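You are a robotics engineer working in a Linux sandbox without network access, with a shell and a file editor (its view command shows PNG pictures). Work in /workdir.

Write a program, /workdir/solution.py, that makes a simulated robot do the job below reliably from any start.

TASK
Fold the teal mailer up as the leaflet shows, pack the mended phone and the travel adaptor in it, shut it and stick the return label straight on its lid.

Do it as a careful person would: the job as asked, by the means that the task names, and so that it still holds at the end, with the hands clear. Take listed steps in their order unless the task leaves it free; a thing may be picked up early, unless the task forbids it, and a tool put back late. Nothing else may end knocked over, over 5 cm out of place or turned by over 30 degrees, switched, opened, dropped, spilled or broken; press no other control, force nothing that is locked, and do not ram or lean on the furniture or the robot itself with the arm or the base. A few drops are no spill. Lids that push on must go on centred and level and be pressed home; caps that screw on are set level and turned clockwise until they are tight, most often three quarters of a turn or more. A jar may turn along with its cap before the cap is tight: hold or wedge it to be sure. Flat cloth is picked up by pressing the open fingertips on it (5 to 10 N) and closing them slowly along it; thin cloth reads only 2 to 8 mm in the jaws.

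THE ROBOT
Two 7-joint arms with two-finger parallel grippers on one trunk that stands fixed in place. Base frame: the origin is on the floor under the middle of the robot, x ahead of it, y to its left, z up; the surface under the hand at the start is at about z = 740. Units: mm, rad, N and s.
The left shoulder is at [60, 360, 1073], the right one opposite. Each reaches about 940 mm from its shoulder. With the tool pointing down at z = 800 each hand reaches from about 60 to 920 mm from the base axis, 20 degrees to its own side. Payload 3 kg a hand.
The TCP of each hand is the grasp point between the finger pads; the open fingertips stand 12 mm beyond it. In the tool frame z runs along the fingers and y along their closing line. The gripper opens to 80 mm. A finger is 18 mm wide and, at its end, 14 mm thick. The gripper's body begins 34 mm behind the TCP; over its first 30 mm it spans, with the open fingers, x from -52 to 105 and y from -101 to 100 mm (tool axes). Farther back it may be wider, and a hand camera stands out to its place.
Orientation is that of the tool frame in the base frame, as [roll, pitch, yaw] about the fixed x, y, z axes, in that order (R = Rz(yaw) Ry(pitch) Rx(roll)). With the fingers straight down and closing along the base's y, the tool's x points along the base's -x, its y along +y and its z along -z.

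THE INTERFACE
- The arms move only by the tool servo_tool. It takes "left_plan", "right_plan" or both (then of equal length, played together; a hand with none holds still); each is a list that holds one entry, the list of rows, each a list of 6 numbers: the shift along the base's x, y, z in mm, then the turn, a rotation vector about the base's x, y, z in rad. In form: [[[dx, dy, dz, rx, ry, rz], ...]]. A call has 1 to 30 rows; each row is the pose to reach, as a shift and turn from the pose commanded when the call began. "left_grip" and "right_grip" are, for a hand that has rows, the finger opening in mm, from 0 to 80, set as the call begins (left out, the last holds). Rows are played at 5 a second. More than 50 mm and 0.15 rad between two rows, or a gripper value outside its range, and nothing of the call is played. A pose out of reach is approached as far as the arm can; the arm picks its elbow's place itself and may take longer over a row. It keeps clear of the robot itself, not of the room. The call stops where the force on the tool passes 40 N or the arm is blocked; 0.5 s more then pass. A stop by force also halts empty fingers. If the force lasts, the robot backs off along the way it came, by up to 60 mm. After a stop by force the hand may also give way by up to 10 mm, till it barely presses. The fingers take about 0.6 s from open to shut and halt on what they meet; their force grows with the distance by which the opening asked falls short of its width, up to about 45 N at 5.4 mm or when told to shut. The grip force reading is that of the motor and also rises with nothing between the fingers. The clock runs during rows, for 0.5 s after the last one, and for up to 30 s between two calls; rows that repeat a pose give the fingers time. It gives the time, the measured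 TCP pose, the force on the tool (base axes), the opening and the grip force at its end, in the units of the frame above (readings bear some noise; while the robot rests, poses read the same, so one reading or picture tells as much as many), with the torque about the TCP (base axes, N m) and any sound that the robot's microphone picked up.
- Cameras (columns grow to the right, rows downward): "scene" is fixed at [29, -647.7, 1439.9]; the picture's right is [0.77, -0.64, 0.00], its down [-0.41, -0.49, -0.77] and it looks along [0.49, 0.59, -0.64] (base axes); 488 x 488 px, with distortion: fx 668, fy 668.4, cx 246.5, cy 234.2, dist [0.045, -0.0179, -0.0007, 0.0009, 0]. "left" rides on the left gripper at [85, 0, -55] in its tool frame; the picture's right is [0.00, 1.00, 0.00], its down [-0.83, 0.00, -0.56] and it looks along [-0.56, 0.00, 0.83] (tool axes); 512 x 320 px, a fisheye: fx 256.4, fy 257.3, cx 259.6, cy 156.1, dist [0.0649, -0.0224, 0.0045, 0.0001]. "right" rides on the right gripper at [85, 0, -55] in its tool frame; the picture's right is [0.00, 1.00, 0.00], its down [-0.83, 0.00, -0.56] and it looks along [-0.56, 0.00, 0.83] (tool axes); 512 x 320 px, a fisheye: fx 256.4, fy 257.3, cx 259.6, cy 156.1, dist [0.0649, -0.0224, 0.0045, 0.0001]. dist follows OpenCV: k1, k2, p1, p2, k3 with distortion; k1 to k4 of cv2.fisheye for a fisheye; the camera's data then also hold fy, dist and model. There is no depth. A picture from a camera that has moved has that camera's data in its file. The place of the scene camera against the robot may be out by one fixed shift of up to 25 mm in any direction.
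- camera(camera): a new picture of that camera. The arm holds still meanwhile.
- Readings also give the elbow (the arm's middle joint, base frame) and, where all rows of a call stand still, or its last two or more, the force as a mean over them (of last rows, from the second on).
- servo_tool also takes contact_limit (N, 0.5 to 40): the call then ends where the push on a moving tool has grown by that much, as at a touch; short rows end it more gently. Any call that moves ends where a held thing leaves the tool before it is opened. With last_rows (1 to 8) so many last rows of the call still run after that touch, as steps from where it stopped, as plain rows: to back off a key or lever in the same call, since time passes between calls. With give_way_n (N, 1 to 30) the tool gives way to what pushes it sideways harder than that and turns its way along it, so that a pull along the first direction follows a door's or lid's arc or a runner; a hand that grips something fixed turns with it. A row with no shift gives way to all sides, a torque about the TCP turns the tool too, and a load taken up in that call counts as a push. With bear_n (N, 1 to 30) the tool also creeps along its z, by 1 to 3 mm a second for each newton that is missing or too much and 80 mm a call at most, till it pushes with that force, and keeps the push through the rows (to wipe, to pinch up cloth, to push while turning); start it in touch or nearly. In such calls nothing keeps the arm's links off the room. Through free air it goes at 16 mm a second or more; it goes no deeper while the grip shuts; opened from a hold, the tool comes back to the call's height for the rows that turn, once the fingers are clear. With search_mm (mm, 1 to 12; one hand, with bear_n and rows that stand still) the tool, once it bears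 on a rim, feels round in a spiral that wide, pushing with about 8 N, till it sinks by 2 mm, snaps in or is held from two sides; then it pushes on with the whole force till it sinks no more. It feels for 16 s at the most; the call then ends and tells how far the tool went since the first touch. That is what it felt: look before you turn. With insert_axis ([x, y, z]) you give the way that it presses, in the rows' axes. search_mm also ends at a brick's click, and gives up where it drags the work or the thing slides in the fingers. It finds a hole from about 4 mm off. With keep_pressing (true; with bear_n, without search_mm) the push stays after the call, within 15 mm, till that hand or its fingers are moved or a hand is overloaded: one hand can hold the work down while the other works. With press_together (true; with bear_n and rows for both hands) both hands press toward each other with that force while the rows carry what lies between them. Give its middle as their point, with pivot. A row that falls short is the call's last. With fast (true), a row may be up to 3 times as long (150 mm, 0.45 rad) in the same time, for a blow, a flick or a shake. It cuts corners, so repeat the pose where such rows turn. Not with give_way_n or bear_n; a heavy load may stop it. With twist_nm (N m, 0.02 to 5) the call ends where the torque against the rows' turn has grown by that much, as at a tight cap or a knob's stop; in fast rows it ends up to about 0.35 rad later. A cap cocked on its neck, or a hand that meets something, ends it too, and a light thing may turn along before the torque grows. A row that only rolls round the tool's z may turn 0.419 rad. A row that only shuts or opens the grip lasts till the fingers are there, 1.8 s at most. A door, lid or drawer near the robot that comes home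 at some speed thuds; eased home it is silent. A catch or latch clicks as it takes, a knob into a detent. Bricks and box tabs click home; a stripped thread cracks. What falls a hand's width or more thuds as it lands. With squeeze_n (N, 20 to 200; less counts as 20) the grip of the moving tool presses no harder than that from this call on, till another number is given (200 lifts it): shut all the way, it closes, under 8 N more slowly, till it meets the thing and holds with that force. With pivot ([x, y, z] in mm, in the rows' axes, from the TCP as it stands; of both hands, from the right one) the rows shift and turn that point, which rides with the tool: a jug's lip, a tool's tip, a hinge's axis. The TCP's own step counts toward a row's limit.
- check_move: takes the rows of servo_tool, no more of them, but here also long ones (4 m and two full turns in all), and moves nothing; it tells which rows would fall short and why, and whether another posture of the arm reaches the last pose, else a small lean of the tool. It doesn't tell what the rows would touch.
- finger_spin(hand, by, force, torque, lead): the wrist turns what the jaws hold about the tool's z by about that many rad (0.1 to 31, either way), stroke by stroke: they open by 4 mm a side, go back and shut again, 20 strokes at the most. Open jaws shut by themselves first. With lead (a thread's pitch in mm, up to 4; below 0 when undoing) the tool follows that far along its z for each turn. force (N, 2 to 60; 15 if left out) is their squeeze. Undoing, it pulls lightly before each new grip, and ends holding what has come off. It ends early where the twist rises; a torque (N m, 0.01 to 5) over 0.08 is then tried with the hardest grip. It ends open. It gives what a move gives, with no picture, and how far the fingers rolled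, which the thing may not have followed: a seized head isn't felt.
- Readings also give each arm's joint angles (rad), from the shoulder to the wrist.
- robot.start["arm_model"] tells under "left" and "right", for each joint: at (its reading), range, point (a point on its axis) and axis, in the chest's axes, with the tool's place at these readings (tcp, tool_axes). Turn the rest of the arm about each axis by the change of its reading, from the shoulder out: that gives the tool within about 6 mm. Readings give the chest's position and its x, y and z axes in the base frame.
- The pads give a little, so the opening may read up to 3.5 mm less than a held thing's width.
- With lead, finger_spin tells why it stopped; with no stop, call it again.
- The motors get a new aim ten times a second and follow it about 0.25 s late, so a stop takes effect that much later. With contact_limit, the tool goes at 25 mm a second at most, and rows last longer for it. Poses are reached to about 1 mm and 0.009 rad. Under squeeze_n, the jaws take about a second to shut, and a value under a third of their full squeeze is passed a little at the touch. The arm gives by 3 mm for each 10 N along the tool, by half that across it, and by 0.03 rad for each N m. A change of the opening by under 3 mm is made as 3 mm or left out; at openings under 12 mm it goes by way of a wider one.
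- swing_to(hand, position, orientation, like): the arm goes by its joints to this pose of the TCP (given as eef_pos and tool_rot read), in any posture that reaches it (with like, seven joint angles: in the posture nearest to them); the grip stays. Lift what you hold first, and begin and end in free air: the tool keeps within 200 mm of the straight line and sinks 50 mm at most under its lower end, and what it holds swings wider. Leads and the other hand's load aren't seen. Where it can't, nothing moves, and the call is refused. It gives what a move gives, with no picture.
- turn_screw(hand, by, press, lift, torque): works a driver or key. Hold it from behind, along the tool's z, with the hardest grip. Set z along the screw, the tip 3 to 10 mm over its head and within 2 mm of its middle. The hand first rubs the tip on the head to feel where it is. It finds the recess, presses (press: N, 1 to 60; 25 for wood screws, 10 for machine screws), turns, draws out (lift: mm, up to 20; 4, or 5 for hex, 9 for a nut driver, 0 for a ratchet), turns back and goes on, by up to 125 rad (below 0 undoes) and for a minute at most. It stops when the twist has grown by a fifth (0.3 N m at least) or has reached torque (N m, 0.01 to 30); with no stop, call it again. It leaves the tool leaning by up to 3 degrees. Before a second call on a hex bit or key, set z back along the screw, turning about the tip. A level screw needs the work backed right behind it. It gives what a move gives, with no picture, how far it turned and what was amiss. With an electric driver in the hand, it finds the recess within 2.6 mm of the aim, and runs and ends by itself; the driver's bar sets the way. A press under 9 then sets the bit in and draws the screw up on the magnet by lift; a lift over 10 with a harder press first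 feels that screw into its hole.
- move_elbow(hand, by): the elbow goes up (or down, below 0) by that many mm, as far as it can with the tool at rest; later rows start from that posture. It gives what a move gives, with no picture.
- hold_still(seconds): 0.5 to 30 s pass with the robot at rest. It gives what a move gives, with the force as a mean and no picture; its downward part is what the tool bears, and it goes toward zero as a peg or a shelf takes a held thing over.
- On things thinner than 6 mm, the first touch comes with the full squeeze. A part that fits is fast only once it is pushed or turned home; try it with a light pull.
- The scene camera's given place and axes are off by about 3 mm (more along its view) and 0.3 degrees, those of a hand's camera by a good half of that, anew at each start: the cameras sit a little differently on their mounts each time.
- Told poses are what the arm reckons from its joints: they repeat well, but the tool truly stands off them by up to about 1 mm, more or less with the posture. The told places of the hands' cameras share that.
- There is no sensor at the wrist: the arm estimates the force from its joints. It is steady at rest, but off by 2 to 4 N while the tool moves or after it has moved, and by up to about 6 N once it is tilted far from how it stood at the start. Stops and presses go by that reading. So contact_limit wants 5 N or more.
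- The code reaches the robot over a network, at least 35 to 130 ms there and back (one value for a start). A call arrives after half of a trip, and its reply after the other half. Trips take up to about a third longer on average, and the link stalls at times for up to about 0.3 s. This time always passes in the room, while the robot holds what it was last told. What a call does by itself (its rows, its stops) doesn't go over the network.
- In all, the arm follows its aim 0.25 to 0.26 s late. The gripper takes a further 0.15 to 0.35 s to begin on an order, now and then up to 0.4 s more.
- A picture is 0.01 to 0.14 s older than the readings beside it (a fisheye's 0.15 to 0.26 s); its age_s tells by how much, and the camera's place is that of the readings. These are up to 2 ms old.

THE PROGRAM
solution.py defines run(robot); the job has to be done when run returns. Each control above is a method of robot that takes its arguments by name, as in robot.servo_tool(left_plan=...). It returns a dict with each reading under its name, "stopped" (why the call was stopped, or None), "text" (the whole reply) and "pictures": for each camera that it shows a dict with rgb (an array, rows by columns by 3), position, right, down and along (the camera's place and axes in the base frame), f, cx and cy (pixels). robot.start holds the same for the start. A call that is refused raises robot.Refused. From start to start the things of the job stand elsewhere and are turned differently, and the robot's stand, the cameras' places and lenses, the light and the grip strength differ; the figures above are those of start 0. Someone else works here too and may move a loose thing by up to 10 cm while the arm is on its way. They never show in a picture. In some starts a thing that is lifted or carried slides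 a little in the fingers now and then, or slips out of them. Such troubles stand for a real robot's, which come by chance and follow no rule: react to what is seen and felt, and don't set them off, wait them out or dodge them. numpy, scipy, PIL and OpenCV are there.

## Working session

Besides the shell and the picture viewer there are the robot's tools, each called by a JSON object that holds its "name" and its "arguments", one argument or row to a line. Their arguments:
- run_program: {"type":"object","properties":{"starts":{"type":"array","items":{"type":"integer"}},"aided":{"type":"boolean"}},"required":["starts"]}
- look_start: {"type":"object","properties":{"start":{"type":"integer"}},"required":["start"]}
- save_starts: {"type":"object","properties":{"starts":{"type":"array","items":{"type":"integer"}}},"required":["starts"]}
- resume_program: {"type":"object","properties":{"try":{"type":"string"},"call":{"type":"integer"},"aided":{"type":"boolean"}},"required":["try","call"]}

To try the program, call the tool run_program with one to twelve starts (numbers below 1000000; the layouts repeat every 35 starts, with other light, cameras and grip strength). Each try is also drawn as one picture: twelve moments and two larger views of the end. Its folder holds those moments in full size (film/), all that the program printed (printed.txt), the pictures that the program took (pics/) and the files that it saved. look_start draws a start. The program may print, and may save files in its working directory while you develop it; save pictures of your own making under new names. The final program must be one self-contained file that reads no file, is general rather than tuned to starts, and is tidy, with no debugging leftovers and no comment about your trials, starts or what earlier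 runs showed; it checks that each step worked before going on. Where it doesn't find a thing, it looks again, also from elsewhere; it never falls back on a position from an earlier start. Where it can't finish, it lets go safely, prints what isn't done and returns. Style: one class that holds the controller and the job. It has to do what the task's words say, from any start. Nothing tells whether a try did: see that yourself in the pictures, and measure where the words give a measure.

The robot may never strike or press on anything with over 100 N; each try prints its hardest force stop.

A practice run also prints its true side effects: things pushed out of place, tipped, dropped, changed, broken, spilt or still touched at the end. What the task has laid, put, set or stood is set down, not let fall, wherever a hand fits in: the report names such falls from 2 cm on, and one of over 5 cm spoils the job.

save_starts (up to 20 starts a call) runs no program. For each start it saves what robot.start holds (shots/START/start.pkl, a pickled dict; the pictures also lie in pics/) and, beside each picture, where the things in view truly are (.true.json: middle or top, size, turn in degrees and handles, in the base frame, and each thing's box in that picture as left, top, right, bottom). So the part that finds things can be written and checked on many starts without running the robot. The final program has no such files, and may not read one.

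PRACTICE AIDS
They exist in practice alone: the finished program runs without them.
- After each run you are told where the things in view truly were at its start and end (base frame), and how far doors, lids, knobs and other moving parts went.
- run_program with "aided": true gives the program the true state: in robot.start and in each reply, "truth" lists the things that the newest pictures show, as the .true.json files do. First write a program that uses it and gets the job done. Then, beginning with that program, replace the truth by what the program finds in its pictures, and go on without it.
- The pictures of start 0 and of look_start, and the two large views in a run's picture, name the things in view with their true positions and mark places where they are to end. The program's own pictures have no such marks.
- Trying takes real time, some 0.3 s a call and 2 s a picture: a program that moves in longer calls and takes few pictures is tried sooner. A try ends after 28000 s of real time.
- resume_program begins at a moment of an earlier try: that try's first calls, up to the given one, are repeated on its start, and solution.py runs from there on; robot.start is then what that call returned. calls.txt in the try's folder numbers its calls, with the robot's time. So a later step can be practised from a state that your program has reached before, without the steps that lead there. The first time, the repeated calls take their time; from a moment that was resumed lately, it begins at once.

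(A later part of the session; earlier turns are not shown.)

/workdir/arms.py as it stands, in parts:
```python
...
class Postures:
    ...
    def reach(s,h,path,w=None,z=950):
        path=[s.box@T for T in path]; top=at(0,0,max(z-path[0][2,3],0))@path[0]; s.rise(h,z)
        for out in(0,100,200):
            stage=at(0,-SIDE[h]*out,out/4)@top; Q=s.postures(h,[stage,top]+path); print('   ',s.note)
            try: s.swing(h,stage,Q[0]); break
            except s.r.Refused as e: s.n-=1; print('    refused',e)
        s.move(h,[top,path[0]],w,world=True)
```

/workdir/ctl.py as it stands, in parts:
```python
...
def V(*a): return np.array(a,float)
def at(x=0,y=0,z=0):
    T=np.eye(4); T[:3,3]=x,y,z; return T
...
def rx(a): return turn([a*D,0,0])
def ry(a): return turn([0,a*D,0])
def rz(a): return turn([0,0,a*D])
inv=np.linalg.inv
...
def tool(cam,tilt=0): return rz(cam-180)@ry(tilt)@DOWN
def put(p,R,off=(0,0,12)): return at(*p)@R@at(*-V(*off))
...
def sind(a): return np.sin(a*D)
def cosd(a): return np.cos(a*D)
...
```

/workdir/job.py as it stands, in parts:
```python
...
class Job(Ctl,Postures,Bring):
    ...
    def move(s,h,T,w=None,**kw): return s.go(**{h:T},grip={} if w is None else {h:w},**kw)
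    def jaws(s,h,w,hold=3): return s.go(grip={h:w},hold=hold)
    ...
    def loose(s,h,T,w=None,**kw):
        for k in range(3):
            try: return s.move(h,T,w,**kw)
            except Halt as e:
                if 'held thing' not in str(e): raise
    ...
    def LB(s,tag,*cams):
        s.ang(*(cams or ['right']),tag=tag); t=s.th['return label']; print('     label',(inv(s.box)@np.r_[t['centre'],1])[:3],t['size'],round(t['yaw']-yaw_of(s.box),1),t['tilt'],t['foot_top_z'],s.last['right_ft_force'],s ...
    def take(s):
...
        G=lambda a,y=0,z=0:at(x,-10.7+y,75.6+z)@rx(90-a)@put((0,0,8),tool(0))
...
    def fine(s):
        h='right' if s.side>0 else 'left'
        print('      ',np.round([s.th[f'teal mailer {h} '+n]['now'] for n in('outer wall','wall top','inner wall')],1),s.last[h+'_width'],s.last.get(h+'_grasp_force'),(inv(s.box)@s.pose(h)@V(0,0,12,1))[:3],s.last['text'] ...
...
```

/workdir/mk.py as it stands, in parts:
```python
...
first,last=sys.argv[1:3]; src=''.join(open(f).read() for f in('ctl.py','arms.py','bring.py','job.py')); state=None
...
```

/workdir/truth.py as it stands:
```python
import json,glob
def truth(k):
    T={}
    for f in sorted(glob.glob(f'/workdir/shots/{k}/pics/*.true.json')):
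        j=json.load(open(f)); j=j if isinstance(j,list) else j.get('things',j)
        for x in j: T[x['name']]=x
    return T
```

{"name": "run_program", "arguments": {
  "starts": [33],
  "aided": true
}}

```text
start 33: the program ran to its end; ended at 64 s after 31 calls; force stops 0; side effects: ret label is still touched; picture: runs/085_start33/film.png
truly, at the start (base frame, mm): teal mailer middle [545.0, 33.0, 741.0], turned -99.0 degrees; mended phone middle [655.0, 378.0, 748.0], turned 86.0 degrees; teal mailer inside top [549.0, 32.0, 743.0], turned -99.0 degrees; travel adaptor middle [496.0, 517.0, 751.0], turned 148.0 degrees; return label middle [546.0, -275.0, 815.0], turned -81.0 degrees; label feeder middle [596.0, -267.0, 777.0], turned -81.0 degrees; teal mailer right lid wing middle [692.0, -92.0, 741.0], turned to 0.0 degrees (shut 90.0, open 0.0); teal mailer right back ear middle [609.0, -86.0, 741.0], turned to 0.0 degrees (shut 90.0, open 0.0); teal mailer right wall top middle [521.0, -120.0, 741.0], turned to -0.0 degrees (shut 90.0, open 0.0); teal mailer right outer wall middle [526.0, -86.0, 741.0], turned to -0.0 degrees (shut 90.0, open 0.0); teal mailer right inner wall middle [516.0, -154.0, 741.0], turned to -0.0 degrees (shut 90.0, open 0.0); teal mailer lid middle [707.0, 7.0, 741.0], turned to -0.0 degrees (shut 90.0, open 0.0); teal mailer left inner wall middle [574.0, 219.0, 741.0], turned to -0.0 degrees (shut 90.0, open 0.0); teal mailer back wall middle [627.0, 20.0, 741.0], turned to -0.0 degrees (shut 90.0, open 0.0); teal mailer left wall top middle [569.0, 186.0, 741.0], turned to -0.0 degrees (shut 90.0, open 0.0); teal mailer tuck flap middle [784.0, -5.0, 741.0], turned to -0.0 degrees (shut 90.0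, open 0.0)
truly, at the end (base frame, mm): teal mailer middle [545.0, 33.0, 741.0], turned -99.0 degrees; mended phone middle [655.0, 378.0, 748.0], turned 86.0 degrees; teal mailer inside top [549.0, 32.0, 743.0], turned -99.0 degrees; travel adaptor middle [496.0, 517.0, 751.0], turned 148.0 degrees; return label middle [544.0, -276.0, 824.0], turned -81.0 degrees; label feeder middle [594.0, -268.0, 777.0], turned -81.0 degrees; teal mailer right inner wall middle [516.0, -154.0, 741.0], turned to -0.0 degrees (shut 90.0, open 0.0); teal mailer right wall top middle [521.0, -120.0, 741.0], turned to -0.0 degrees (shut 90.0, open 0.0); teal mailer right outer wall middle [526.0, -86.0, 741.0], turned to -0.0 degrees (shut 90.0, open 0.0); teal mailer right back ear middle [609.0, -86.0, 741.0], turned to 0.0 degrees (shut 90.0, open 0.0); teal mailer right front ear middle [448.0, -61.0, 741.0], turned to -0.0 degrees (shut 90.0, open 0.0); drive stand middle [568.0, -525.0, 754.0], turned 0.0 degrees; teal mailer right lid wing middle [692.0, -92.0, 741.0], turned to 0.0 degrees (shut 90.0, open 0.0); teal mailer back wall middle [627.0, 20.0, 741.0], turned to -0.0 degrees (shut 90.0, open 0.0); teal mailer front wall middle [463.0, 46.0, 741.0], turned to 0.0 degrees (shut 90.0, open 0.0); teal mailer left inner wall middle [574.0, 219.0, 741.0], turned to -0.0 degrees (shut 90.0, open 0.0)
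truly, parts that move: teal mailer right lid wing turns from 90 (shut) to 0 (open) degrees: 0 at the start, 0 to 0 on the way, 0 at the end; teal mailer right back ear turns from 90 (shut) to 0 (open) degrees: 0 at the start, 0 to 0 on the way, 0 at the end; teal mailer right wall top turns from 90 (shut) to 0 (open) degrees: -0 at the start, -0 to -0 on the way, -0 at the end; teal mailer right outer wall turns from 90 (shut) to 0 (open) degrees: -0 at the start, -0 to -0 on the way, -0 at the end; teal mailer right inner wall turns from 90 (shut) to 0 (open) degrees: -0 at the start, -0 to -0 on the way, -0 at the end; teal mailer lid turns from 90 (shut) to 0 (open) degrees: -0 at the start, -0 to -0 on the way, -0 at the end; teal mailer left inner wall turns from 90 (shut) to 0 (open) degrees: -0 at the start, -0 to -0 on the way, -0 at the end; teal mailer back wall turns from 90 (shut) to 0 (open) degrees: -0 at the start, -0 to -0 on the way, -0 at the end
== take 0 0
    right margin 0.34 out 303 free 60 [1.33, -0.55, -1.39, 2.69, -2.05, 0.34, 0.01]
shut [1.1 1.9 4.1] [0.44, 0.13, 0.3] 0.2
x- [5.5 0.3 0.4] [0.38, 0.27, 0.45] 0.2
x- [10.1 -0.8  0.9] [0.36, 0.23, 0.43] 0.2
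x- [12.6 -2.2  1.7] [0.25, 0.16, 0.3] 0.2
   lift [  1.1   2.1 -11.4] [0.17, 0.07, 0.19] 0.2
x+ [-4.2  0.6 -0.9] [0.09, 0.03, 0.08] 0.2
x+ [-5.2 -0.2 -1.3] [0.07, 0.09, 0.27] 0.2
x+ [-6.6 -1.1 -1.9] [0.08, 0.12, 0.47] 0.2
   lift [  3.1   0.  -10.6] [0.07, 0.2, 0.28] 0.2
yaw+ [ 6.4 -6.8 -1.8] [-0.29, 0.55, -0.03] 0.4
yaw+ [ 5.8 -7.4 -1.2] [-0.29, 0.57, -0.48] 0.6
   lift [  1.5  -1.4 -10.5] [-0.04, 0.53, 0.27] 0.4
yaw- [ 2.2 -8.  -0.9] [-0.17, -0.1, 0.58] 0.4
yaw- [ 0.5 -7.8 -1.2] [-0.11, -0.09, 0.73] 0.4
   lift [ 0.4 -1.8 -8.6] [0.02, 0.14, 0.13] 0.2
roll+ [ 1.5 -8.7 -0.5] [-0.24, -0.38, 0.32] 0.4
roll+ [-2.  -6.5 -3.5] [-0.0, -0.32, 0.79] 0.6
   lift [-0.9 -0.5 -8.5] [-0.1, 0.4, 0.34] 0.4
roll- [ 2.6 -5.  -0.5] [-0.17, 0.8, 0.03] 0.4
roll- [ 3.6 -8.2 -0.2] [-0.26, 0.84, -0.12] 0.8
   lift [ 3.2 -0.4 -9.1] [-0.24, -0.12, 0.02] 0.2
[31] end | base [-304.4   47.2    1. ] yaw -99.0 t0
     label [ 0.7 -2.1 84. ] [88.0, 64.0, 0.0] 0.0 0 [815.0, 832.0] [-6.8, -6.8, -0.9] 0.2
```

```bash
cd /workdir && python3 - <<'E'
from truth import truth
for k in range(35):
    t=truth(k); t={x['name']:x for x in t} if isinstance(t,list) else t
    if 'return label' in t: print(k,[int(v) for v in t['return label']['centre'][:2]],int(t['return label']['yaw']),end=' | ')
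E
python3 - <<'E'
s=open('/workdir/job.py').read()
a=s.index("    def take(s):"); b=s.index("    def fine(s")
s=s[:a]+'''    def take(s):
        h='right'; t=s.th['return label']; s.box=at(*t['centre'][:2],740)@rz(t['yaw']); R=s.box[:3,:3].T; x=(-33,0,33)[int(t['centre'][0])%3]
        G=lambda a,y=0,z=0:at(x,-10.7+y,75.6+z)@rx(90-a)@put((0,0,8),tool(0))
        s.reach(h,[G(50,-25,40),G(50,-25),G(50)],36); s.move(h,[G(50,-25),G(50,-2)],step=10); F0=V(*s.last[h+'_ft_force']); s.jaws(h,0)
        P=lambda z:put((-50,75,75+z),ry(-45)@tool(180),(9,0,12))
        s.reach('left',[at(-60,0,0)@P(40),P(8)],0); s.move('left',P(8),step=15); s.move('left',P(-8),step=2); o=[]
        for d in np.arange(1,22,1):
            s.loose(h,G(50,-2-d*0.64,d*0.77),step=1,hold=3); F=R@(s.last[h+'_ft_force']-F0); o.append(f'{F[1]:.0f}/{-F[2]:.0f}')
            if d>3 and np.linalg.norm(F)<3: break
        print('x',x,*o); s.LB('end')
'''+s[b:]
open('/workdir/job.py','w').write(s)
E
python3 mk.py take take
```

```text
0 [414, -383] -66 | 1 [664, -221] -106 | 2 [608, -263] -122 | 3 [673, -296] -97 | 4 [418, -293] -128 | 5 [720, -391] -55 | 6 [670, -384] -75 | 7 [573, -215] -112 | 8 [687, -243] -118 | 9 [605, -345] -121 | 10 [452, -420] -63 | 11 [524, -244] -108 | 12 [672, -184] -115 | 13 [440, -259] -101 | 14 [458, -390] -90 | 15 [552, -273] -57 | 16 [719, -178] -65 | 17 [475, -165] -80 | 18 [591, -208] -98 | 19 [540, -216] -70 | 20 [699, -368] -69 | 21 [478, -394] -60 | 22 [519, -379] -78 | 23 [753, -197] -117 | 24 [626, -360] -86 | 25 [646, -243] -84 | 26 [538, -380] -90 | 27 [460, -287] -88 | 28 [537, -401] -51 | 29 [552, -271] -72 | 30 [649, -348] -104 | 31 [439, -282] -62 | 32 [521, -281] -114 | 33 [546, -275] -81 | 34 [775, -127] -128 | 
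```

{"name": "run_program", "arguments": {
  "starts": [1,25,18,11],
  "aided": true
}}

```text
start 1: the program ran to its end; ended at 13 s after 8 calls; force stops 0; side effects: ret label is still touched; picture: runs/086_start1/film.png
truly, at the start (base frame, mm): teal mailer middle [680.0, 85.0, 741.0], turned 14.0 degrees; mended phone middle [718.0, 457.0, 748.0], turned 59.0 degrees; teal mailer inside top [679.0, 89.0, 743.0], turned 14.0 degrees; travel adaptor middle [578.0, 438.0, 751.0], turned 134.0 degrees; return label middle [664.0, -221.0, 815.0], turned -106.0 degrees; teal mailer left inner wall middle [497.0, 38.0, 741.0], turned to -0.0 degrees (shut 90.0, open 0.0); teal mailer left wall top middle [530.0, 46.0, 741.0], turned to -0.0 degrees (shut 90.0, open 0.0); teal mailer left front ear middle [596.0, -21.0, 741.0], turned to -0.0 degrees (shut 90.0, open 0.0); teal mailer left outer wall middle [564.0, 55.0, 741.0], turned to -0.0 degrees (shut 90.0, open 0.0); teal mailer left back ear middle [556.0, 137.0, 741.0], turned to 0.0 degrees (shut 90.0, open 0.0); teal mailer tuck flap middle [620.0, 319.0, 741.0], turned to -0.0 degrees (shut 90.0, open 0.0); teal mailer front wall middle [701.0, 5.0, 741.0], turned to 0.0 degrees (shut 90.0, open 0.0); teal mailer lid middle [639.0, 244.0, 741.0], turned to -0.0 degrees (shut 90.0, open 0.0); teal mailer left lid wing middle [542.0, 219.0, 741.0], turned to 0.0 degrees (shut 90.0, open 0.0); teal mailer back wall middle [659.0, 165.0, 741.0], turned to -0.0 degrees (shut 90.0, open 0.0); label feeder middle [713.0, -235.0, 777.0], turned -106.0 degrees
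truly, at the end (base frame, mm): teal mailer middle [680.0, 85.0, 741.0], turned 14.0 degrees; mended phone middle [718.0, 457.0, 748.0], turned 59.0 degrees; teal mailer inside top [679.0, 89.0, 743.0], turned 14.0 degrees; travel adaptor middle [578.0, 438.0, 751.0], turned 134.0 degrees; return label middle [664.0, -221.0, 824.0], turned -106.0 degrees; label feeder middle [713.0, -235.0, 777.0], turned -106.0 degrees; teal mailer left front ear middle [596.0, -21.0, 741.0], turned to -0.0 degrees (shut 90.0, open 0.0); teal mailer front wall middle [701.0, 5.0, 741.0], turned to 0.0 degrees (shut 90.0, open 0.0); teal mailer right front ear middle [804.0, 33.0, 741.0], turned to -0.0 degrees (shut 90.0, open 0.0); teal mailer left outer wall middle [564.0, 55.0, 741.0], turned to -0.0 degrees (shut 90.0, open 0.0); teal mailer left wall top middle [530.0, 46.0, 741.0], turned to -0.0 degrees (shut 90.0, open 0.0); teal mailer right outer wall middle [796.0, 115.0, 741.0], turned to -0.0 degrees (shut 90.0, open 0.0); teal mailer left inner wall middle [497.0, 38.0, 741.0], turned to -0.0 degrees (shut 90.0, open 0.0); mailer leaflet middle [1030.0, 5.0, 873.0], turned -90.0 degrees; teal mailer right wall top middle [830.0, 123.0, 741.0], turned to -0.0 degrees (shut 90.0, open 0.0); laptop disk middle [618.0, -525.0, 797.0], turned 0.0 degrees
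truly, parts that move: teal mailer left inner wall turns from 90 (shut) to 0 (open) degrees: -0 at the start, -0 to -0 on the way, -0 at the end; teal mailer left wall top turns from 90 (shut) to 0 (open) degrees: -0 at the start, -0 to -0 on the way, -0 at the end; teal mailer left front ear turns from 90 (shut) to 0 (open) degrees: -0 at the start, -0 to -0 on the way, -0 at the end; teal mailer left outer wall turns from 90 (shut) to 0 (open) degrees: -0 at the start, -0 to -0 on the way, -0 at the end; teal mailer left back ear turns from 90 (shut) to 0 (open) degrees: 0 at the start, 0 to 0 on the way, 0 at the end; teal mailer tuck flap turns from 90 (shut) to 0 (open) degrees: -0 at the start, -0 to -0 on the way, -0 at the end; teal mailer front wall turns from 90 (shut) to 0 (open) degrees: 0 at the start, 0 to 0 on the way, 0 at the end; teal mailer lid turns from 90 (shut) to 0 (open) degrees: -0 at the start, -0 to -0 on the way, -0 at the end
== take 0 0
    right margin 0.40 out 330 free 60 [0.04, 0.16, 0.21, 2.31, -1.46, 0.35, 0.28]
    left margin -1.88 out 170 free 60 [0.3, 1.48, 1.07, 0.31, -0.3, 1.33, -1.4]
    refused it found no way there; nothing moved
    left margin -2.06 out 167 free 60 [-0.17, 1.45, 1.43, 0.87, -0.64, 1.26, -1.29]
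   # 6 ['left hand out of reach, approached as far as the arm can: row 2 (row 2: the arm is stretched; short by 16.0 mm and 0.0 rad)']
HALT None olution.py", line 356, in take
[6]  l p [-158.2   60.2  222.3] e [0. 0. 0.] F [-1.5  0.9 -0.7] w 0.0 r p [ -0.4 -25.4  92.9] e [-0.4  0.2  2. ] F [-0.3  2.1  3.9] w 0.2
[7]  | base [-298.6  -69.     1. ] yaw 14.0 t0

start 25: the program ran to its end; ended at 51 s after 30 calls; force stops 0; side effects: ret label feed is still touched; ret label is still touched; picture: runs/086_start25/film.png
truly, at the start (base frame, mm): teal mailer middle [507.0, -31.0, 741.0], turned -74.0 degrees; mended phone middle [646.0, 291.0, 748.0], turned -143.0 degrees; teal mailer inside top [511.0, -30.0, 743.0], turned -74.0 degrees; travel adaptor middle [551.0, 406.0, 751.0], turned -168.0 degrees; return label middle [646.0, -243.0, 815.0], turned -84.0 degrees; label feeder middle [696.0, -238.0, 777.0], turned -84.0 degrees; teal mailer right inner wall middle [560.0, -212.0, 741.0], turned to -0.0 degrees (shut 90.0, open 0.0); teal mailer right wall top middle [550.0, -179.0, 741.0], turned to -0.0 degrees (shut 90.0, open 0.0); teal mailer right outer wall middle [541.0, -146.0, 741.0], turned to -0.0 degrees (shut 90.0, open 0.0); teal mailer right front ear middle [459.0, -157.0, 741.0], turned to -0.0 degrees (shut 90.0, open 0.0); teal mailer right back ear middle [616.0, -111.0, 741.0], turned to 0.0 degrees (shut 90.0, open 0.0); teal mailer left inner wall middle [454.0, 150.0, 741.0], turned to -0.0 degrees (shut 90.0, open 0.0); teal mailer right lid wing middle [693.0, -81.0, 741.0], turned to 0.0 degrees (shut 90.0, open 0.0); teal mailer front wall middle [428.0, -54.0, 741.0], turned to 0.0 degrees (shut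 90.0, open 0.0); teal mailer back wall middle [587.0, -8.0, 741.0], turned to -0.0 degrees (shut 90.0, open 0.0); teal mailer left wall top middle [464.0, 118.0, 741.0], turned to -0.0 degrees (shut 90.0, open 0.0)
truly, at the end (base frame, mm): teal mailer middle [507.0, -31.0, 741.0], turned -74.0 degrees; mended phone middle [646.0, 291.0, 748.0], turned -143.0 degrees; teal mailer inside top [511.0, -30.0, 743.0], turned -74.0 degrees; travel adaptor middle [551.0, 406.0, 751.0], turned -168.0 degrees; return label middle [636.0, -245.0, 830.0], turned -85.0 degrees; label feeder middle [685.0, -240.0, 781.0], turned -85.0 degrees; teal mailer right inner wall middle [560.0, -212.0, 741.0], turned to -0.0 degrees (shut 90.0, open 0.0); teal mailer right wall top middle [550.0, -179.0, 741.0], turned to -0.0 degrees (shut 90.0, open 0.0); teal mailer right lid wing middle [693.0, -81.0, 741.0], turned to 0.0 degrees (shut 90.0, open 0.0); teal mailer right back ear middle [616.0, -111.0, 741.0], turned to 0.0 degrees (shut 90.0, open 0.0); teal mailer right outer wall middle [541.0, -146.0, 741.0], turned to -0.0 degrees (shut 90.0, open 0.0); teal mailer right front ear middle [459.0, -157.0, 741.0], turned to -0.0 degrees (shut 90.0, open 0.0); teal mailer lid middle [665.0, 15.0, 741.0], turned to -0.0 degrees (shut 90.0, open 0.0); teal mailer back wall middle [587.0, -8.0, 741.0], turned to -0.0 degrees (shut 90.0, open 0.0); teal mailer tuck flap middle [740.0, 37.0, 741.0], turned to -0.0 degrees (shut 90.0, open 0.0); teal mailer front wall middle [428.0, -54.0, 741.0], turned to 0.0 degrees (shut 90.0, open 0.0)
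truly, parts that move: teal mailer right inner wall turns from 90 (shut) to 0 (open) degrees: -0 at the start, -0 to -0 on the way, -0 at the end; teal mailer right wall top turns from 90 (shut) to 0 (open) degrees: -0 at the start, -0 to -0 on the way, -0 at the end; teal mailer right outer wall turns from 90 (shut) to 0 (open) degrees: -0 at the start, -0 to -0 on the way, -0 at the end; teal mailer right front ear turns from 90 (shut) to 0 (open) degrees: -0 at the start, -0 to -0 on the way, -0 at the end; teal mailer right back ear turns from 90 (shut) to 0 (open) degrees: 0 at the start, 0 to 0 on the way, 0 at the end; teal mailer left inner wall turns from 90 (shut) to 0 (open) degrees: -0 at the start, -0 to -0 on the way, -0 at the end; teal mailer right lid wing turns from 90 (shut) to 0 (open) degrees: 0 at the start, 0 to 0 on the way, 0 at the end; teal mailer front wall turns from 90 (shut) to 0 (open) degrees: 0 at the start, 0 to 0 on the way, 0 at the end
== take 0 0
    right margin 0.40 out 330 free 60 [-0.5, 0.18, 0.56, 2.31, -1.99, 0.04, 0.32]
    left margin 0.40 out 247 free 60 [-0.07, 1.02, 0.89, 1.43, -0.08, 0.49, -1.05]
x 0 3/1 4/1 5/3 8/6 10/9 11/8 7/10 9/15 9/15 5/16 4/18 6/19 3/18 2/16 4/18 5/19 6/19 8/21 8/20 6/19 7/19
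[30] end | base [-225.4 -116.1    1. ] yaw -74.0 t0
     label [  0.9 -10.2  90. ] [88.0, 64.0, 0.0] -1.0 3 [820.0, 839.0] [7.7, 2.0, -18.8] 0.1

start 18: the program ran to its end; ended at 34 s after 20 calls; force stops 0; side effects: ret label feed is still touched; ret label is still touched; picture: runs/086_start18/film.png
truly, at the start (base frame, mm): teal mailer middle [627.0, 129.0, 741.0], turned -161.0 degrees; mended phone middle [738.0, 386.0, 748.0], turned -52.0 degrees; teal mailer inside top [628.0, 126.0, 743.0], turned -161.0 degrees; travel adaptor middle [432.0, 356.0, 751.0], turned -173.0 degrees; return label middle [591.0, -208.0, 815.0], turned -98.0 degrees; teal mailer right back ear middle [552.0, 17.0, 741.0], turned to 0.0 degrees (shut 90.0, open 0.0); teal mailer right lid wing middle [587.0, -59.0, 741.0], turned to 0.0 degrees (shut 90.0, open 0.0); teal mailer right inner wall middle [449.0, 67.0, 741.0], turned to -0.0 degrees (shut 90.0, open 0.0); teal mailer right wall top middle [481.0, 78.0, 741.0], turned to -0.0 degrees (shut 90.0, open 0.0); teal mailer right outer wall middle [514.0, 90.0, 741.0], turned to -0.0 degrees (shut 90.0, open 0.0); label feeder middle [642.0, -215.0, 777.0], turned -98.0 degrees; teal mailer lid middle [681.0, -26.0, 741.0], turned to -0.0 degrees (shut 90.0, open 0.0); teal mailer back wall middle [654.0, 51.0, 741.0], turned to -0.0 degrees (shut 90.0, open 0.0); teal mailer right front ear middle [498.0, 171.0, 741.0], turned to -0.0 degrees (shut 90.0, open 0.0); teal mailer tuck flap middle [707.0, -99.0, 741.0], turned to -0.0 degrees (shut 90.0, open 0.0); teal mailer front wall middle [599.0, 207.0, 741.0], turned to 0.0 degrees (shut 90.0, open 0.0)
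truly, at the end (base frame, mm): teal mailer middle [627.0, 129.0, 741.0], turned -161.0 degrees; mended phone middle [738.0, 386.0, 748.0], turned -52.0 degrees; teal mailer inside top [628.0, 126.0, 743.0], turned -161.0 degrees; travel adaptor middle [432.0, 356.0, 751.0], turned -173.0 degrees; return label middle [586.0, -208.0, 826.0], turned -98.0 degrees; label feeder middle [642.0, -215.0, 777.0], turned -98.0 degrees; teal mailer tuck flap middle [707.0, -99.0, 741.0], turned to -0.0 degrees (shut 90.0, open 0.0); teal mailer right lid wing middle [587.0, -59.0, 741.0], turned to 0.0 degrees (shut 90.0, open 0.0); teal mailer lid middle [681.0, -26.0, 741.0], turned to -0.0 degrees (shut 90.0, open 0.0); teal mailer right back ear middle [552.0, 17.0, 741.0], turned to 0.0 degrees (shut 90.0, open 0.0); teal mailer left lid wing middle [776.0, 8.0, 741.0], turned to 0.0 degrees (shut 90.0, open 0.0); teal mailer back wall middle [654.0, 51.0, 741.0], turned to -0.0 degrees (shut 90.0, open 0.0); teal mailer left back ear middle [755.0, 88.0, 741.0], turned to 0.0 degrees (shut 90.0, open 0.0); teal mailer right wall top middle [481.0, 78.0, 741.0], turned to -0.0 degrees (shut 90.0, open 0.0); teal mailer right inner wall middle [449.0, 67.0, 741.0], turned to -0.0 degrees (shut 90.0, open 0.0); teal mailer right outer wall middle [514.0, 90.0, 741.0], turned to -0.0 degrees (shut 90.0, open 0.0)
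truly, parts that move: teal mailer right back ear turns from 90 (shut) to 0 (open) degrees: 0 at the start, 0 to 0 on the way, 0 at the end; teal mailer right lid wing turns from 90 (shut) to 0 (open) degrees: 0 at the start, 0 to 0 on the way, 0 at the end; teal mailer right inner wall turns from 90 (shut) to 0 (open) degrees: -0 at the start, -0 to -0 on the way, -0 at the end; teal mailer right wall top turns from 90 (shut) to 0 (open) degrees: -0 at the start, -0 to -0 on the way, -0 at the end; teal mailer right outer wall turns from 90 (shut) to 0 (open) degrees: -0 at the start, -0 to -0 on the way, -0 at the end; teal mailer lid turns from 90 (shut) to 0 (open) degrees: -0 at the start, -0 to -0 on the way, -0 at the end; teal mailer back wall turns from 90 (shut) to 0 (open) degrees: -0 at the start, -0 to -0 on the way, -0 at the end; teal mailer right front ear turns from 90 (shut) to 0 (open) degrees: -0 at the start, -0 to -0 on the way, -0 at the end
== take 0 0
    right margin 0.40 out 330 free 60 [-0.01, 0.03, 0.34, 2.47, -1.57, 0.3, 0.36]
    left margin 0.40 out 252 free 50 [-0.21, 1.12, 1.08, 1.46, -0.24, 0.69, -1.18]
x -33 1/-4 1/-4 3/-2 5/1 8/4 9/4 9/6 12/8 13/10 14/10 1/-0
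[20] end | base [-338.7  -11.3    1. ] yaw -161.0 t0
     label [ 0.7 -5.  86. ] [88.0, 64.0, 0.0] 0.0 11 [815.0, 838.0] [1.3, -0.7, 1.3] 0.0

start 11: the program ran to its end; ended at 35 s after 21 calls; force stops 0; side effects: ret label feed is still touched; ret label is still touched; picture: runs/086_start11/film.png
truly, at the start (base frame, mm): teal mailer middle [615.0, 148.0, 741.0], turned -124.0 degrees; mended phone middle [818.0, 464.0, 748.0], turned -37.0 degrees; teal mailer inside top [618.0, 146.0, 743.0], turned -124.0 degrees; travel adaptor middle [566.0, 396.0, 751.0], turned 128.0 degrees; return label middle [524.0, -244.0, 815.0], turned -108.0 degrees; teal mailer left front ear middle [606.0, 283.0, 741.0], turned to -0.0 degrees (shut 90.0, open 0.0); teal mailer right inner wall middle [510.0, -9.0, 741.0], turned to -0.0 degrees (shut 90.0, open 0.0); teal mailer right wall top middle [529.0, 19.0, 741.0], turned to -0.0 degrees (shut 90.0, open 0.0); teal mailer front wall middle [546.0, 194.0, 741.0], turned to 0.0 degrees (shut 90.0, open 0.0); teal mailer right outer wall middle [548.0, 48.0, 741.0], turned to -0.0 degrees (shut 90.0, open 0.0); teal mailer right front ear middle [487.0, 104.0, 741.0], turned to -0.0 degrees (shut 90.0, open 0.0); teal mailer right back ear middle [623.0, 14.0, 741.0], turned to 0.0 degrees (shut 90.0, open 0.0); teal mailer left outer wall middle [681.0, 248.0, 741.0], turned to -0.0 degrees (shut 90.0, open 0.0); teal mailer left wall top middle [700.0, 277.0, 741.0], turned to -0.0 degrees (shut 90.0, open 0.0); label feeder middle [573.0, -260.0, 777.0], turned -108.0 degrees; teal mailer left inner wall middle [719.0, 305.0, 741.0], turned to -0.0 degrees (shut 90.0, open 0.0)
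truly, at the end (base frame, mm): teal mailer middle [615.0, 148.0, 741.0], turned -124.0 degrees; mended phone middle [818.0, 464.0, 748.0], turned -37.0 degrees; teal mailer inside top [618.0, 146.0, 743.0], turned -124.0 degrees; travel adaptor middle [566.0, 396.0, 751.0], turned 128.0 degrees; return label middle [521.0, -242.0, 827.0], turned -109.0 degrees; label feeder middle [571.0, -260.0, 777.0], turned -109.0 degrees; teal mailer right lid wing middle [696.0, -26.0, 741.0], turned to 0.0 degrees (shut 90.0, open 0.0); teal mailer right back ear middle [623.0, 14.0, 741.0], turned to 0.0 degrees (shut 90.0, open 0.0); teal mailer right inner wall middle [510.0, -9.0, 741.0], turned to -0.0 degrees (shut 90.0, open 0.0); laptop disk middle [618.0, -475.0, 797.0], turned 0.0 degrees; drive stand middle [618.0, -475.0, 754.0], turned 0.0 degrees; teal mailer right wall top middle [529.0, 19.0, 741.0], turned to -0.0 degrees (shut 90.0, open 0.0); teal mailer right outer wall middle [548.0, 48.0, 741.0], turned to -0.0 degrees (shut 90.0, open 0.0); teal mailer lid middle [752.0, 57.0, 741.0], turned to -0.0 degrees (shut 90.0, open 0.0); teal mailer tuck flap middle [816.0, 14.0, 741.0], turned to -0.0 degrees (shut 90.0, open 0.0); teal mailer back wall middle [684.0, 102.0, 741.0], turned to -0.0 degrees (shut 90.0, open 0.0)
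truly, parts that move: teal mailer left front ear turns from 90 (shut) to 0 (open) degrees: -0 at the start, -0 to -0 on the way, -0 at the end; teal mailer right inner wall turns from 90 (shut) to 0 (open) degrees: -0 at the start, -0 to -0 on the way, -0 at the end; teal mailer right wall top turns from 90 (shut) to 0 (open) degrees: -0 at the start, -0 to -0 on the way, -0 at the end; teal mailer front wall turns from 90 (shut) to 0 (open) degrees: 0 at the start, 0 to 0 on the way, 0 at the end; teal mailer right outer wall turns from 90 (shut) to 0 (open) degrees: -0 at the start, -0 to -0 on the way, -0 at the end; teal mailer right front ear turns from 90 (shut) to 0 (open) degrees: -0 at the start, -0 to -0 on the way, -0 at the end; teal mailer right back ear turns from 90 (shut) to 0 (open) degrees: 0 at the start, 0 to 0 on the way, 0 at the end; teal mailer left outer wall turns from 90 (shut) to 0 (open) degrees: -0 at the start, -0 to -0 on the way, -0 at the end
== take 0 0
    right margin 0.26 out 330 free 60 [0.14, -0.25, 0.05, 2.78, -1.62, 0.31, 0.46]
    left margin 0.40 out 261 free 60 [-0.1, 1.09, 1.04, 1.43, -0.15, 0.76, -1.3]
x 33 -2/-4 1/-2 2/1 4/2 8/5 8/7 11/10 11/10 13/14 14/16 17/19 -1/1
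[21] end | base [-400.9  -34.6    1. ] yaw -124.0 t0
     label [-1.  -3.5 87. ] [88.0, 64.0, 0.0] -1.0 14 [815.0, 840.0] [-1.8, -5.2, -0.7] 0.1
```

```bash
cd /workdir && python3 - <<'E'
s=open('/workdir/job.py').read()
a=s.index("    def take(s):"); b=s.index("    def fine(s")
s=s[:a]+'''    def take(s):
        h='right'; t=s.th['return label']; s.box=at(*t['centre'][:2],740)@rz(t['yaw']); R=s.box[:3,:3].T
        G=lambda r,n=0,y=0,z=0:at(0,-10.7+y,75.6+z)@rx(45)@put((0,n+0.8,r),tool(0))
        s.reach(h,[G(8,0,-25,40),G(8,0,-25),G(8)],36); s.move(h,[G(8,0,-25),G(8)],step=10); F0=V(*s.last[h+'_ft_force'])
        def show(tag): s.LB(tag); print('      F',R@(s.last[h+'_ft_force']-F0),'feeder',(inv(s.box)@np.r_[s.th['label feeder']['centre'],1])[:3])
        s.move(h,G(6),14,step=2,hold=3); show('w14')
        s.loose(h,G(16),0,step=2,hold=0); show('drawn')
        s.loose(h,G(22),step=2); show('more')
'''+s[b:]
open('/workdir/job.py','w').write(s)
E
python3 mk.py take take
```

```text
(no output)
```

{"name": "run_program", "arguments": {
  "starts": [25],
  "aided": true
}}

```text
start 25: the program ran to its end; ended at 12 s after 9 calls; force stops 0; side effects: ret label is still touched; picture: runs/087_start25/film.png
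truly, at the start (base frame, mm): teal mailer middle [507.0, -31.0, 741.0], turned -74.0 degrees; mended phone middle [646.0, 291.0, 748.0], turned -143.0 degrees; teal mailer inside top [511.0, -30.0, 743.0], turned -74.0 degrees; travel adaptor middle [551.0, 406.0, 751.0], turned -168.0 degrees; return label middle [646.0, -243.0, 815.0], turned -84.0 degrees; label feeder middle [696.0, -238.0, 777.0], turned -84.0 degrees; teal mailer right inner wall middle [560.0, -212.0, 741.0], turned to -0.0 degrees (shut 90.0, open 0.0); teal mailer right wall top middle [550.0, -179.0, 741.0], turned to -0.0 degrees (shut 90.0, open 0.0); teal mailer right outer wall middle [541.0, -146.0, 741.0], turned to -0.0 degrees (shut 90.0, open 0.0); teal mailer right front ear middle [459.0, -157.0, 741.0], turned to -0.0 degrees (shut 90.0, open 0.0); teal mailer right back ear middle [616.0, -111.0, 741.0], turned to 0.0 degrees (shut 90.0, open 0.0); teal mailer left inner wall middle [454.0, 150.0, 741.0], turned to -0.0 degrees (shut 90.0, open 0.0); teal mailer right lid wing middle [693.0, -81.0, 741.0], turned to 0.0 degrees (shut 90.0, open 0.0); teal mailer front wall middle [428.0, -54.0, 741.0], turned to 0.0 degrees (shut 90.0, open 0.0); teal mailer back wall middle [587.0, -8.0, 741.0], turned to -0.0 degrees (shut 90.0, open 0.0); teal mailer left wall top middle [464.0, 118.0, 741.0], turned to -0.0 degrees (shut 90.0, open 0.0)
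truly, at the end (base frame, mm): teal mailer middle [507.0, -31.0, 741.0], turned -74.0 degrees; mended phone middle [646.0, 291.0, 748.0], turned -143.0 degrees; teal mailer inside top [511.0, -30.0, 743.0], turned -74.0 degrees; travel adaptor middle [551.0, 406.0, 751.0], turned -168.0 degrees; return label middle [639.0, -245.0, 827.0], turned -84.0 degrees; label feeder middle [688.0, -240.0, 780.0], turned -84.0 degrees; teal mailer right inner wall middle [560.0, -212.0, 741.0], turned to -0.0 degrees (shut 90.0, open 0.0); teal mailer right wall top middle [550.0, -179.0, 741.0], turned to -0.0 degrees (shut 90.0, open 0.0); teal mailer right outer wall middle [541.0, -146.0, 741.0], turned to -0.0 degrees (shut 90.0, open 0.0); teal mailer right back ear middle [616.0, -111.0, 741.0], turned to 0.0 degrees (shut 90.0, open 0.0); teal mailer right front ear middle [459.0, -157.0, 741.0], turned to -0.0 degrees (shut 90.0, open 0.0); teal mailer right lid wing middle [693.0, -81.0, 741.0], turned to 0.0 degrees (shut 90.0, open 0.0); teal mailer back wall middle [587.0, -8.0, 741.0], turned to -0.0 degrees (shut 90.0, open 0.0); teal mailer lid middle [665.0, 15.0, 741.0], turned to -0.0 degrees (shut 90.0, open 0.0); teal mailer front wall middle [428.0, -54.0, 741.0], turned to 0.0 degrees (shut 90.0, open 0.0); teal mailer tuck flap middle [740.0, 37.0, 741.0], turned to -0.0 degrees (shut 90.0, open 0.0)
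truly, parts that move: teal mailer right inner wall turns from 90 (shut) to 0 (open) degrees: -0 at the start, -0 to -0 on the way, -0 at the end; teal mailer right wall top turns from 90 (shut) to 0 (open) degrees: -0 at the start, -0 to -0 on the way, -0 at the end; teal mailer right outer wall turns from 90 (shut) to 0 (open) degrees: -0 at the start, -0 to -0 on the way, -0 at the end; teal mailer right front ear turns from 90 (shut) to 0 (open) degrees: -0 at the start, -0 to -0 on the way, -0 at the end; teal mailer right back ear turns from 90 (shut) to 0 (open) degrees: 0 at the start, 0 to 0 on the way, 0 at the end; teal mailer left inner wall turns from 90 (shut) to 0 (open) degrees: -0 at the start, -0 to -0 on the way, -0 at the end; teal mailer right lid wing turns from 90 (shut) to 0 (open) degrees: 0 at the start, 0 to 0 on the way, 0 at the end; teal mailer front wall turns from 90 (shut) to 0 (open) degrees: 0 at the start, 0 to 0 on the way, 0 at the end
== take 0 0
    right margin 0.37 out 316 free 60 [-1.3, 0.66, 1.42, 2.42, -2.11, 0.51, 0.1]
[5] w14 | base [-225.4 -116.1    1. ] yaw -74.0 t0
     label [ 0.  0. 80.] [88.0, 64.0, 0.0] -1.0 0 [815.0, 824.0] [-9.6, -3.9, 3.4] 14.3
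      F [  1.1 -10.5   3.1] feeder [ 0.4 51.2 37. ]
[7] drawn | base [-225.4 -116.1    1. ] yaw -74.0 t0
     label [ 0.7 -3.1 83. ] [88.0, 64.0, 0.0] 0.0 0 [815.0, 831.0] [3.3, -1.8, -7.7] 0.3
      F [ 0.4  2.6 -8. ] feeder [ 1.  48.2 38. ]
[9] more | base [-225.4 -116.1    1. ] yaw -74.0 t0
     label [ 1.3 -7.2 87. ] [88.0, 64.0, 0.0] 0.0 2 [819.0, 836.0] [2.3, -2.5, -11.2] 0.1
      F [  1.    1.5 -11.5] feeder [ 1.4 42.1 40. ]
```

```bash
cd /workdir && python3 - <<'E'
s=open('/workdir/job.py').read()
a=s.index("        G=lambda r,n=0,y=0,z=0"); b=s.index("    def fine(s")
s=s[:a]+'''        E=lambda a,w,out=0,z=0:put((0,-10.7-(21.3+out)*cosd(a),75.3+z+(21.3+out)*sind(a)),rx(45)@tool(0),(0,-w/2*np.sign(tool(0)[1,1])*1,12-14))
        s.reach(h,[E(0,26,30,40),E(0,26,24,-5),E(45,0)],26); s.move(h,[E(0,26,24,-5),E(0,26,0,-5)],step=10); F0=V(*s.last[h+'_ft_force'])
        def show(tag): s.LB(tag); print('      F',R@(s.last[h+'_ft_force']-F0),'feeder',(inv(s.box)@np.r_[s.th['label feeder']['centre'],1])[:3])
        show('under'); s.move(h,[E(a,26,a/30) for a in(0,15,30,40)],step=2,hold=2); show('raised')
        s.move(h,E(42,12,2),12,step=3,hold=2); show('w12')
        s.loose(h,[E(46,0,3),E(46,0,7)],0,step=2,hold=0); show('drawn')
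        s.loose(h,E(48,0,13),step=2); show('more')
'''+s[b:]
open('/workdir/job.py','w').write(s)
exec(open('ctl.py').read()); print(tool(0)[:3,:3])
E
python3 mk.py take take
```

```text
[[ 1.  0.  0.]
 [ 0. -1.  0.]
 [ 0.  0. -1.]]
```

{"name": "run_program", "arguments": {
  "starts": [25],
  "aided": true
}}

```text
start 25: the program ran to its end; ended at 16 s after 12 calls; force stops 0; side effects: ret label is still touched; picture: runs/088_start25/film.png
truly, at the start (base frame, mm): teal mailer middle [507.0, -31.0, 741.0], turned -74.0 degrees; mended phone middle [646.0, 291.0, 748.0], turned -143.0 degrees; teal mailer inside top [511.0, -30.0, 743.0], turned -74.0 degrees; travel adaptor middle [551.0, 406.0, 751.0], turned -168.0 degrees; return label middle [646.0, -243.0, 815.0], turned -84.0 degrees; label feeder middle [696.0, -238.0, 777.0], turned -84.0 degrees; teal mailer right inner wall middle [560.0, -212.0, 741.0], turned to -0.0 degrees (shut 90.0, open 0.0); teal mailer right wall top middle [550.0, -179.0, 741.0], turned to -0.0 degrees (shut 90.0, open 0.0); teal mailer right outer wall middle [541.0, -146.0, 741.0], turned to -0.0 degrees (shut 90.0, open 0.0); teal mailer right front ear middle [459.0, -157.0, 741.0], turned to -0.0 degrees (shut 90.0, open 0.0); teal mailer right back ear middle [616.0, -111.0, 741.0], turned to 0.0 degrees (shut 90.0, open 0.0); teal mailer left inner wall middle [454.0, 150.0, 741.0], turned to -0.0 degrees (shut 90.0, open 0.0); teal mailer right lid wing middle [693.0, -81.0, 741.0], turned to 0.0 degrees (shut 90.0, open 0.0); teal mailer front wall middle [428.0, -54.0, 741.0], turned to 0.0 degrees (shut 90.0, open 0.0); teal mailer back wall middle [587.0, -8.0, 741.0], turned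 to -0.0 degrees (shut 90.0, open 0.0); teal mailer left wall top middle [464.0, 118.0, 741.0], turned to -0.0 degrees (shut 90.0, open 0.0)
truly, at the end (base frame, mm): teal mailer middle [507.0, -31.0, 741.0], turned -74.0 degrees; mended phone middle [646.0, 291.0, 748.0], turned -143.0 degrees; teal mailer inside top [511.0, -30.0, 743.0], turned -74.0 degrees; travel adaptor middle [551.0, 406.0, 751.0], turned -168.0 degrees; return label middle [641.0, -244.0, 826.0], turned -84.0 degrees; label feeder middle [691.0, -239.0, 779.0], turned -84.0 degrees; teal mailer right inner wall middle [560.0, -212.0, 741.0], turned to -0.0 degrees (shut 90.0, open 0.0); teal mailer right wall top middle [550.0, -179.0, 741.0], turned to -0.0 degrees (shut 90.0, open 0.0); teal mailer right outer wall middle [541.0, -146.0, 741.0], turned to -0.0 degrees (shut 90.0, open 0.0); teal mailer right back ear middle [616.0, -111.0, 741.0], turned to 0.0 degrees (shut 90.0, open 0.0); teal mailer right front ear middle [459.0, -157.0, 741.0], turned to -0.0 degrees (shut 90.0, open 0.0); teal mailer right lid wing middle [693.0, -81.0, 741.0], turned to 0.0 degrees (shut 90.0, open 0.0); teal mailer back wall middle [587.0, -8.0, 741.0], turned to -0.0 degrees (shut 90.0, open 0.0); teal mailer lid middle [665.0, 15.0, 741.0], turned to -0.0 degrees (shut 90.0, open 0.0); teal mailer front wall middle [428.0, -54.0, 741.0], turned to 0.0 degrees (shut 90.0, open 0.0); teal mailer tuck flap middle [740.0, 37.0, 741.0], turned to -0.0 degrees (shut 90.0, open 0.0)
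truly, parts that move: teal mailer right inner wall turns from 90 (shut) to 0 (open) degrees: -0 at the start, -0 to -0 on the way, -0 at the end; teal mailer right wall top turns from 90 (shut) to 0 (open) degrees: -0 at the start, -0 to -0 on the way, -0 at the end; teal mailer right outer wall turns from 90 (shut) to 0 (open) degrees: -0 at the start, -0 to -0 on the way, -0 at the end; teal mailer right front ear turns from 90 (shut) to 0 (open) degrees: -0 at the start, -0 to -0 on the way, -0 at the end; teal mailer right back ear turns from 90 (shut) to 0 (open) degrees: 0 at the start, 0 to 0 on the way, 0 at the end; teal mailer left inner wall turns from 90 (shut) to 0 (open) degrees: -0 at the start, -0 to -0 on the way, -0 at the end; teal mailer right lid wing turns from 90 (shut) to 0 (open) degrees: 0 at the start, 0 to 0 on the way, 0 at the end; teal mailer front wall turns from 90 (shut) to 0 (open) degrees: 0 at the start, 0 to 0 on the way, 0 at the end
== take 0 0
    right margin 0.34 out 330 free 60 [1.93, -0.45, -1.83, 2.38, -2.15, 0.34, 0.28]
[4] under | base [-225.4 -116.1    1. ] yaw -74.0 t0
     label [ 0.  0. 75.] [88.0, 64.0, 0.0] 0.0 0 [815.0, 816.0] [0.3, -1.2, 0.4] 25.8
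      F [0. 0. 0.] feeder [ 0.3 50.2 37. ]
[6] raised | base [-225.4 -116.1    1. ] yaw -74.0 t0
     label [ 0.  0. 82.] [88.0, 64.0, 0.0] 0.0 0 [815.0, 829.0] [0.0, -2.6, 1.1] 25.8
      F [ 1.4 -0.4  0.7] feeder [ 0.3 50.2 37. ]
[8] w12 | base [-225.4 -116.1    1. ] yaw -74.0 t0
     label [ 0.  0. 83.] [88.0, 64.0, 0.0] 0.0 0 [815.0, 830.0] [0.4, -2.0, 0.3] 11.8
      F [ 0.8  0.  -0.1] feeder [ 0.3 50.2 37. ]
[10] drawn | base [-225.4 -116.1    1. ] yaw -74.0 t0
     label [-0.1 -1.  83. ] [88.0, 64.0, 0.0] 0.0 0 [815.0, 831.0] [6.4, 1.1, -4.3] 0.1
      F [-1.6  6.3 -4.7] feeder [ 0.3 50.2 37. ]
[12] more | base [-225.4 -116.1    1. ] yaw -74.0 t0
     label [ 0.5 -5.1 86. ] [88.0, 64.0, 0.0] 0.0 2 [818.0, 835.0] [3.5, -1.0, -12.4] 0.1
      F [  0.1   3.2 -12.8] feeder [ 0.7 45.2 39. ]
```

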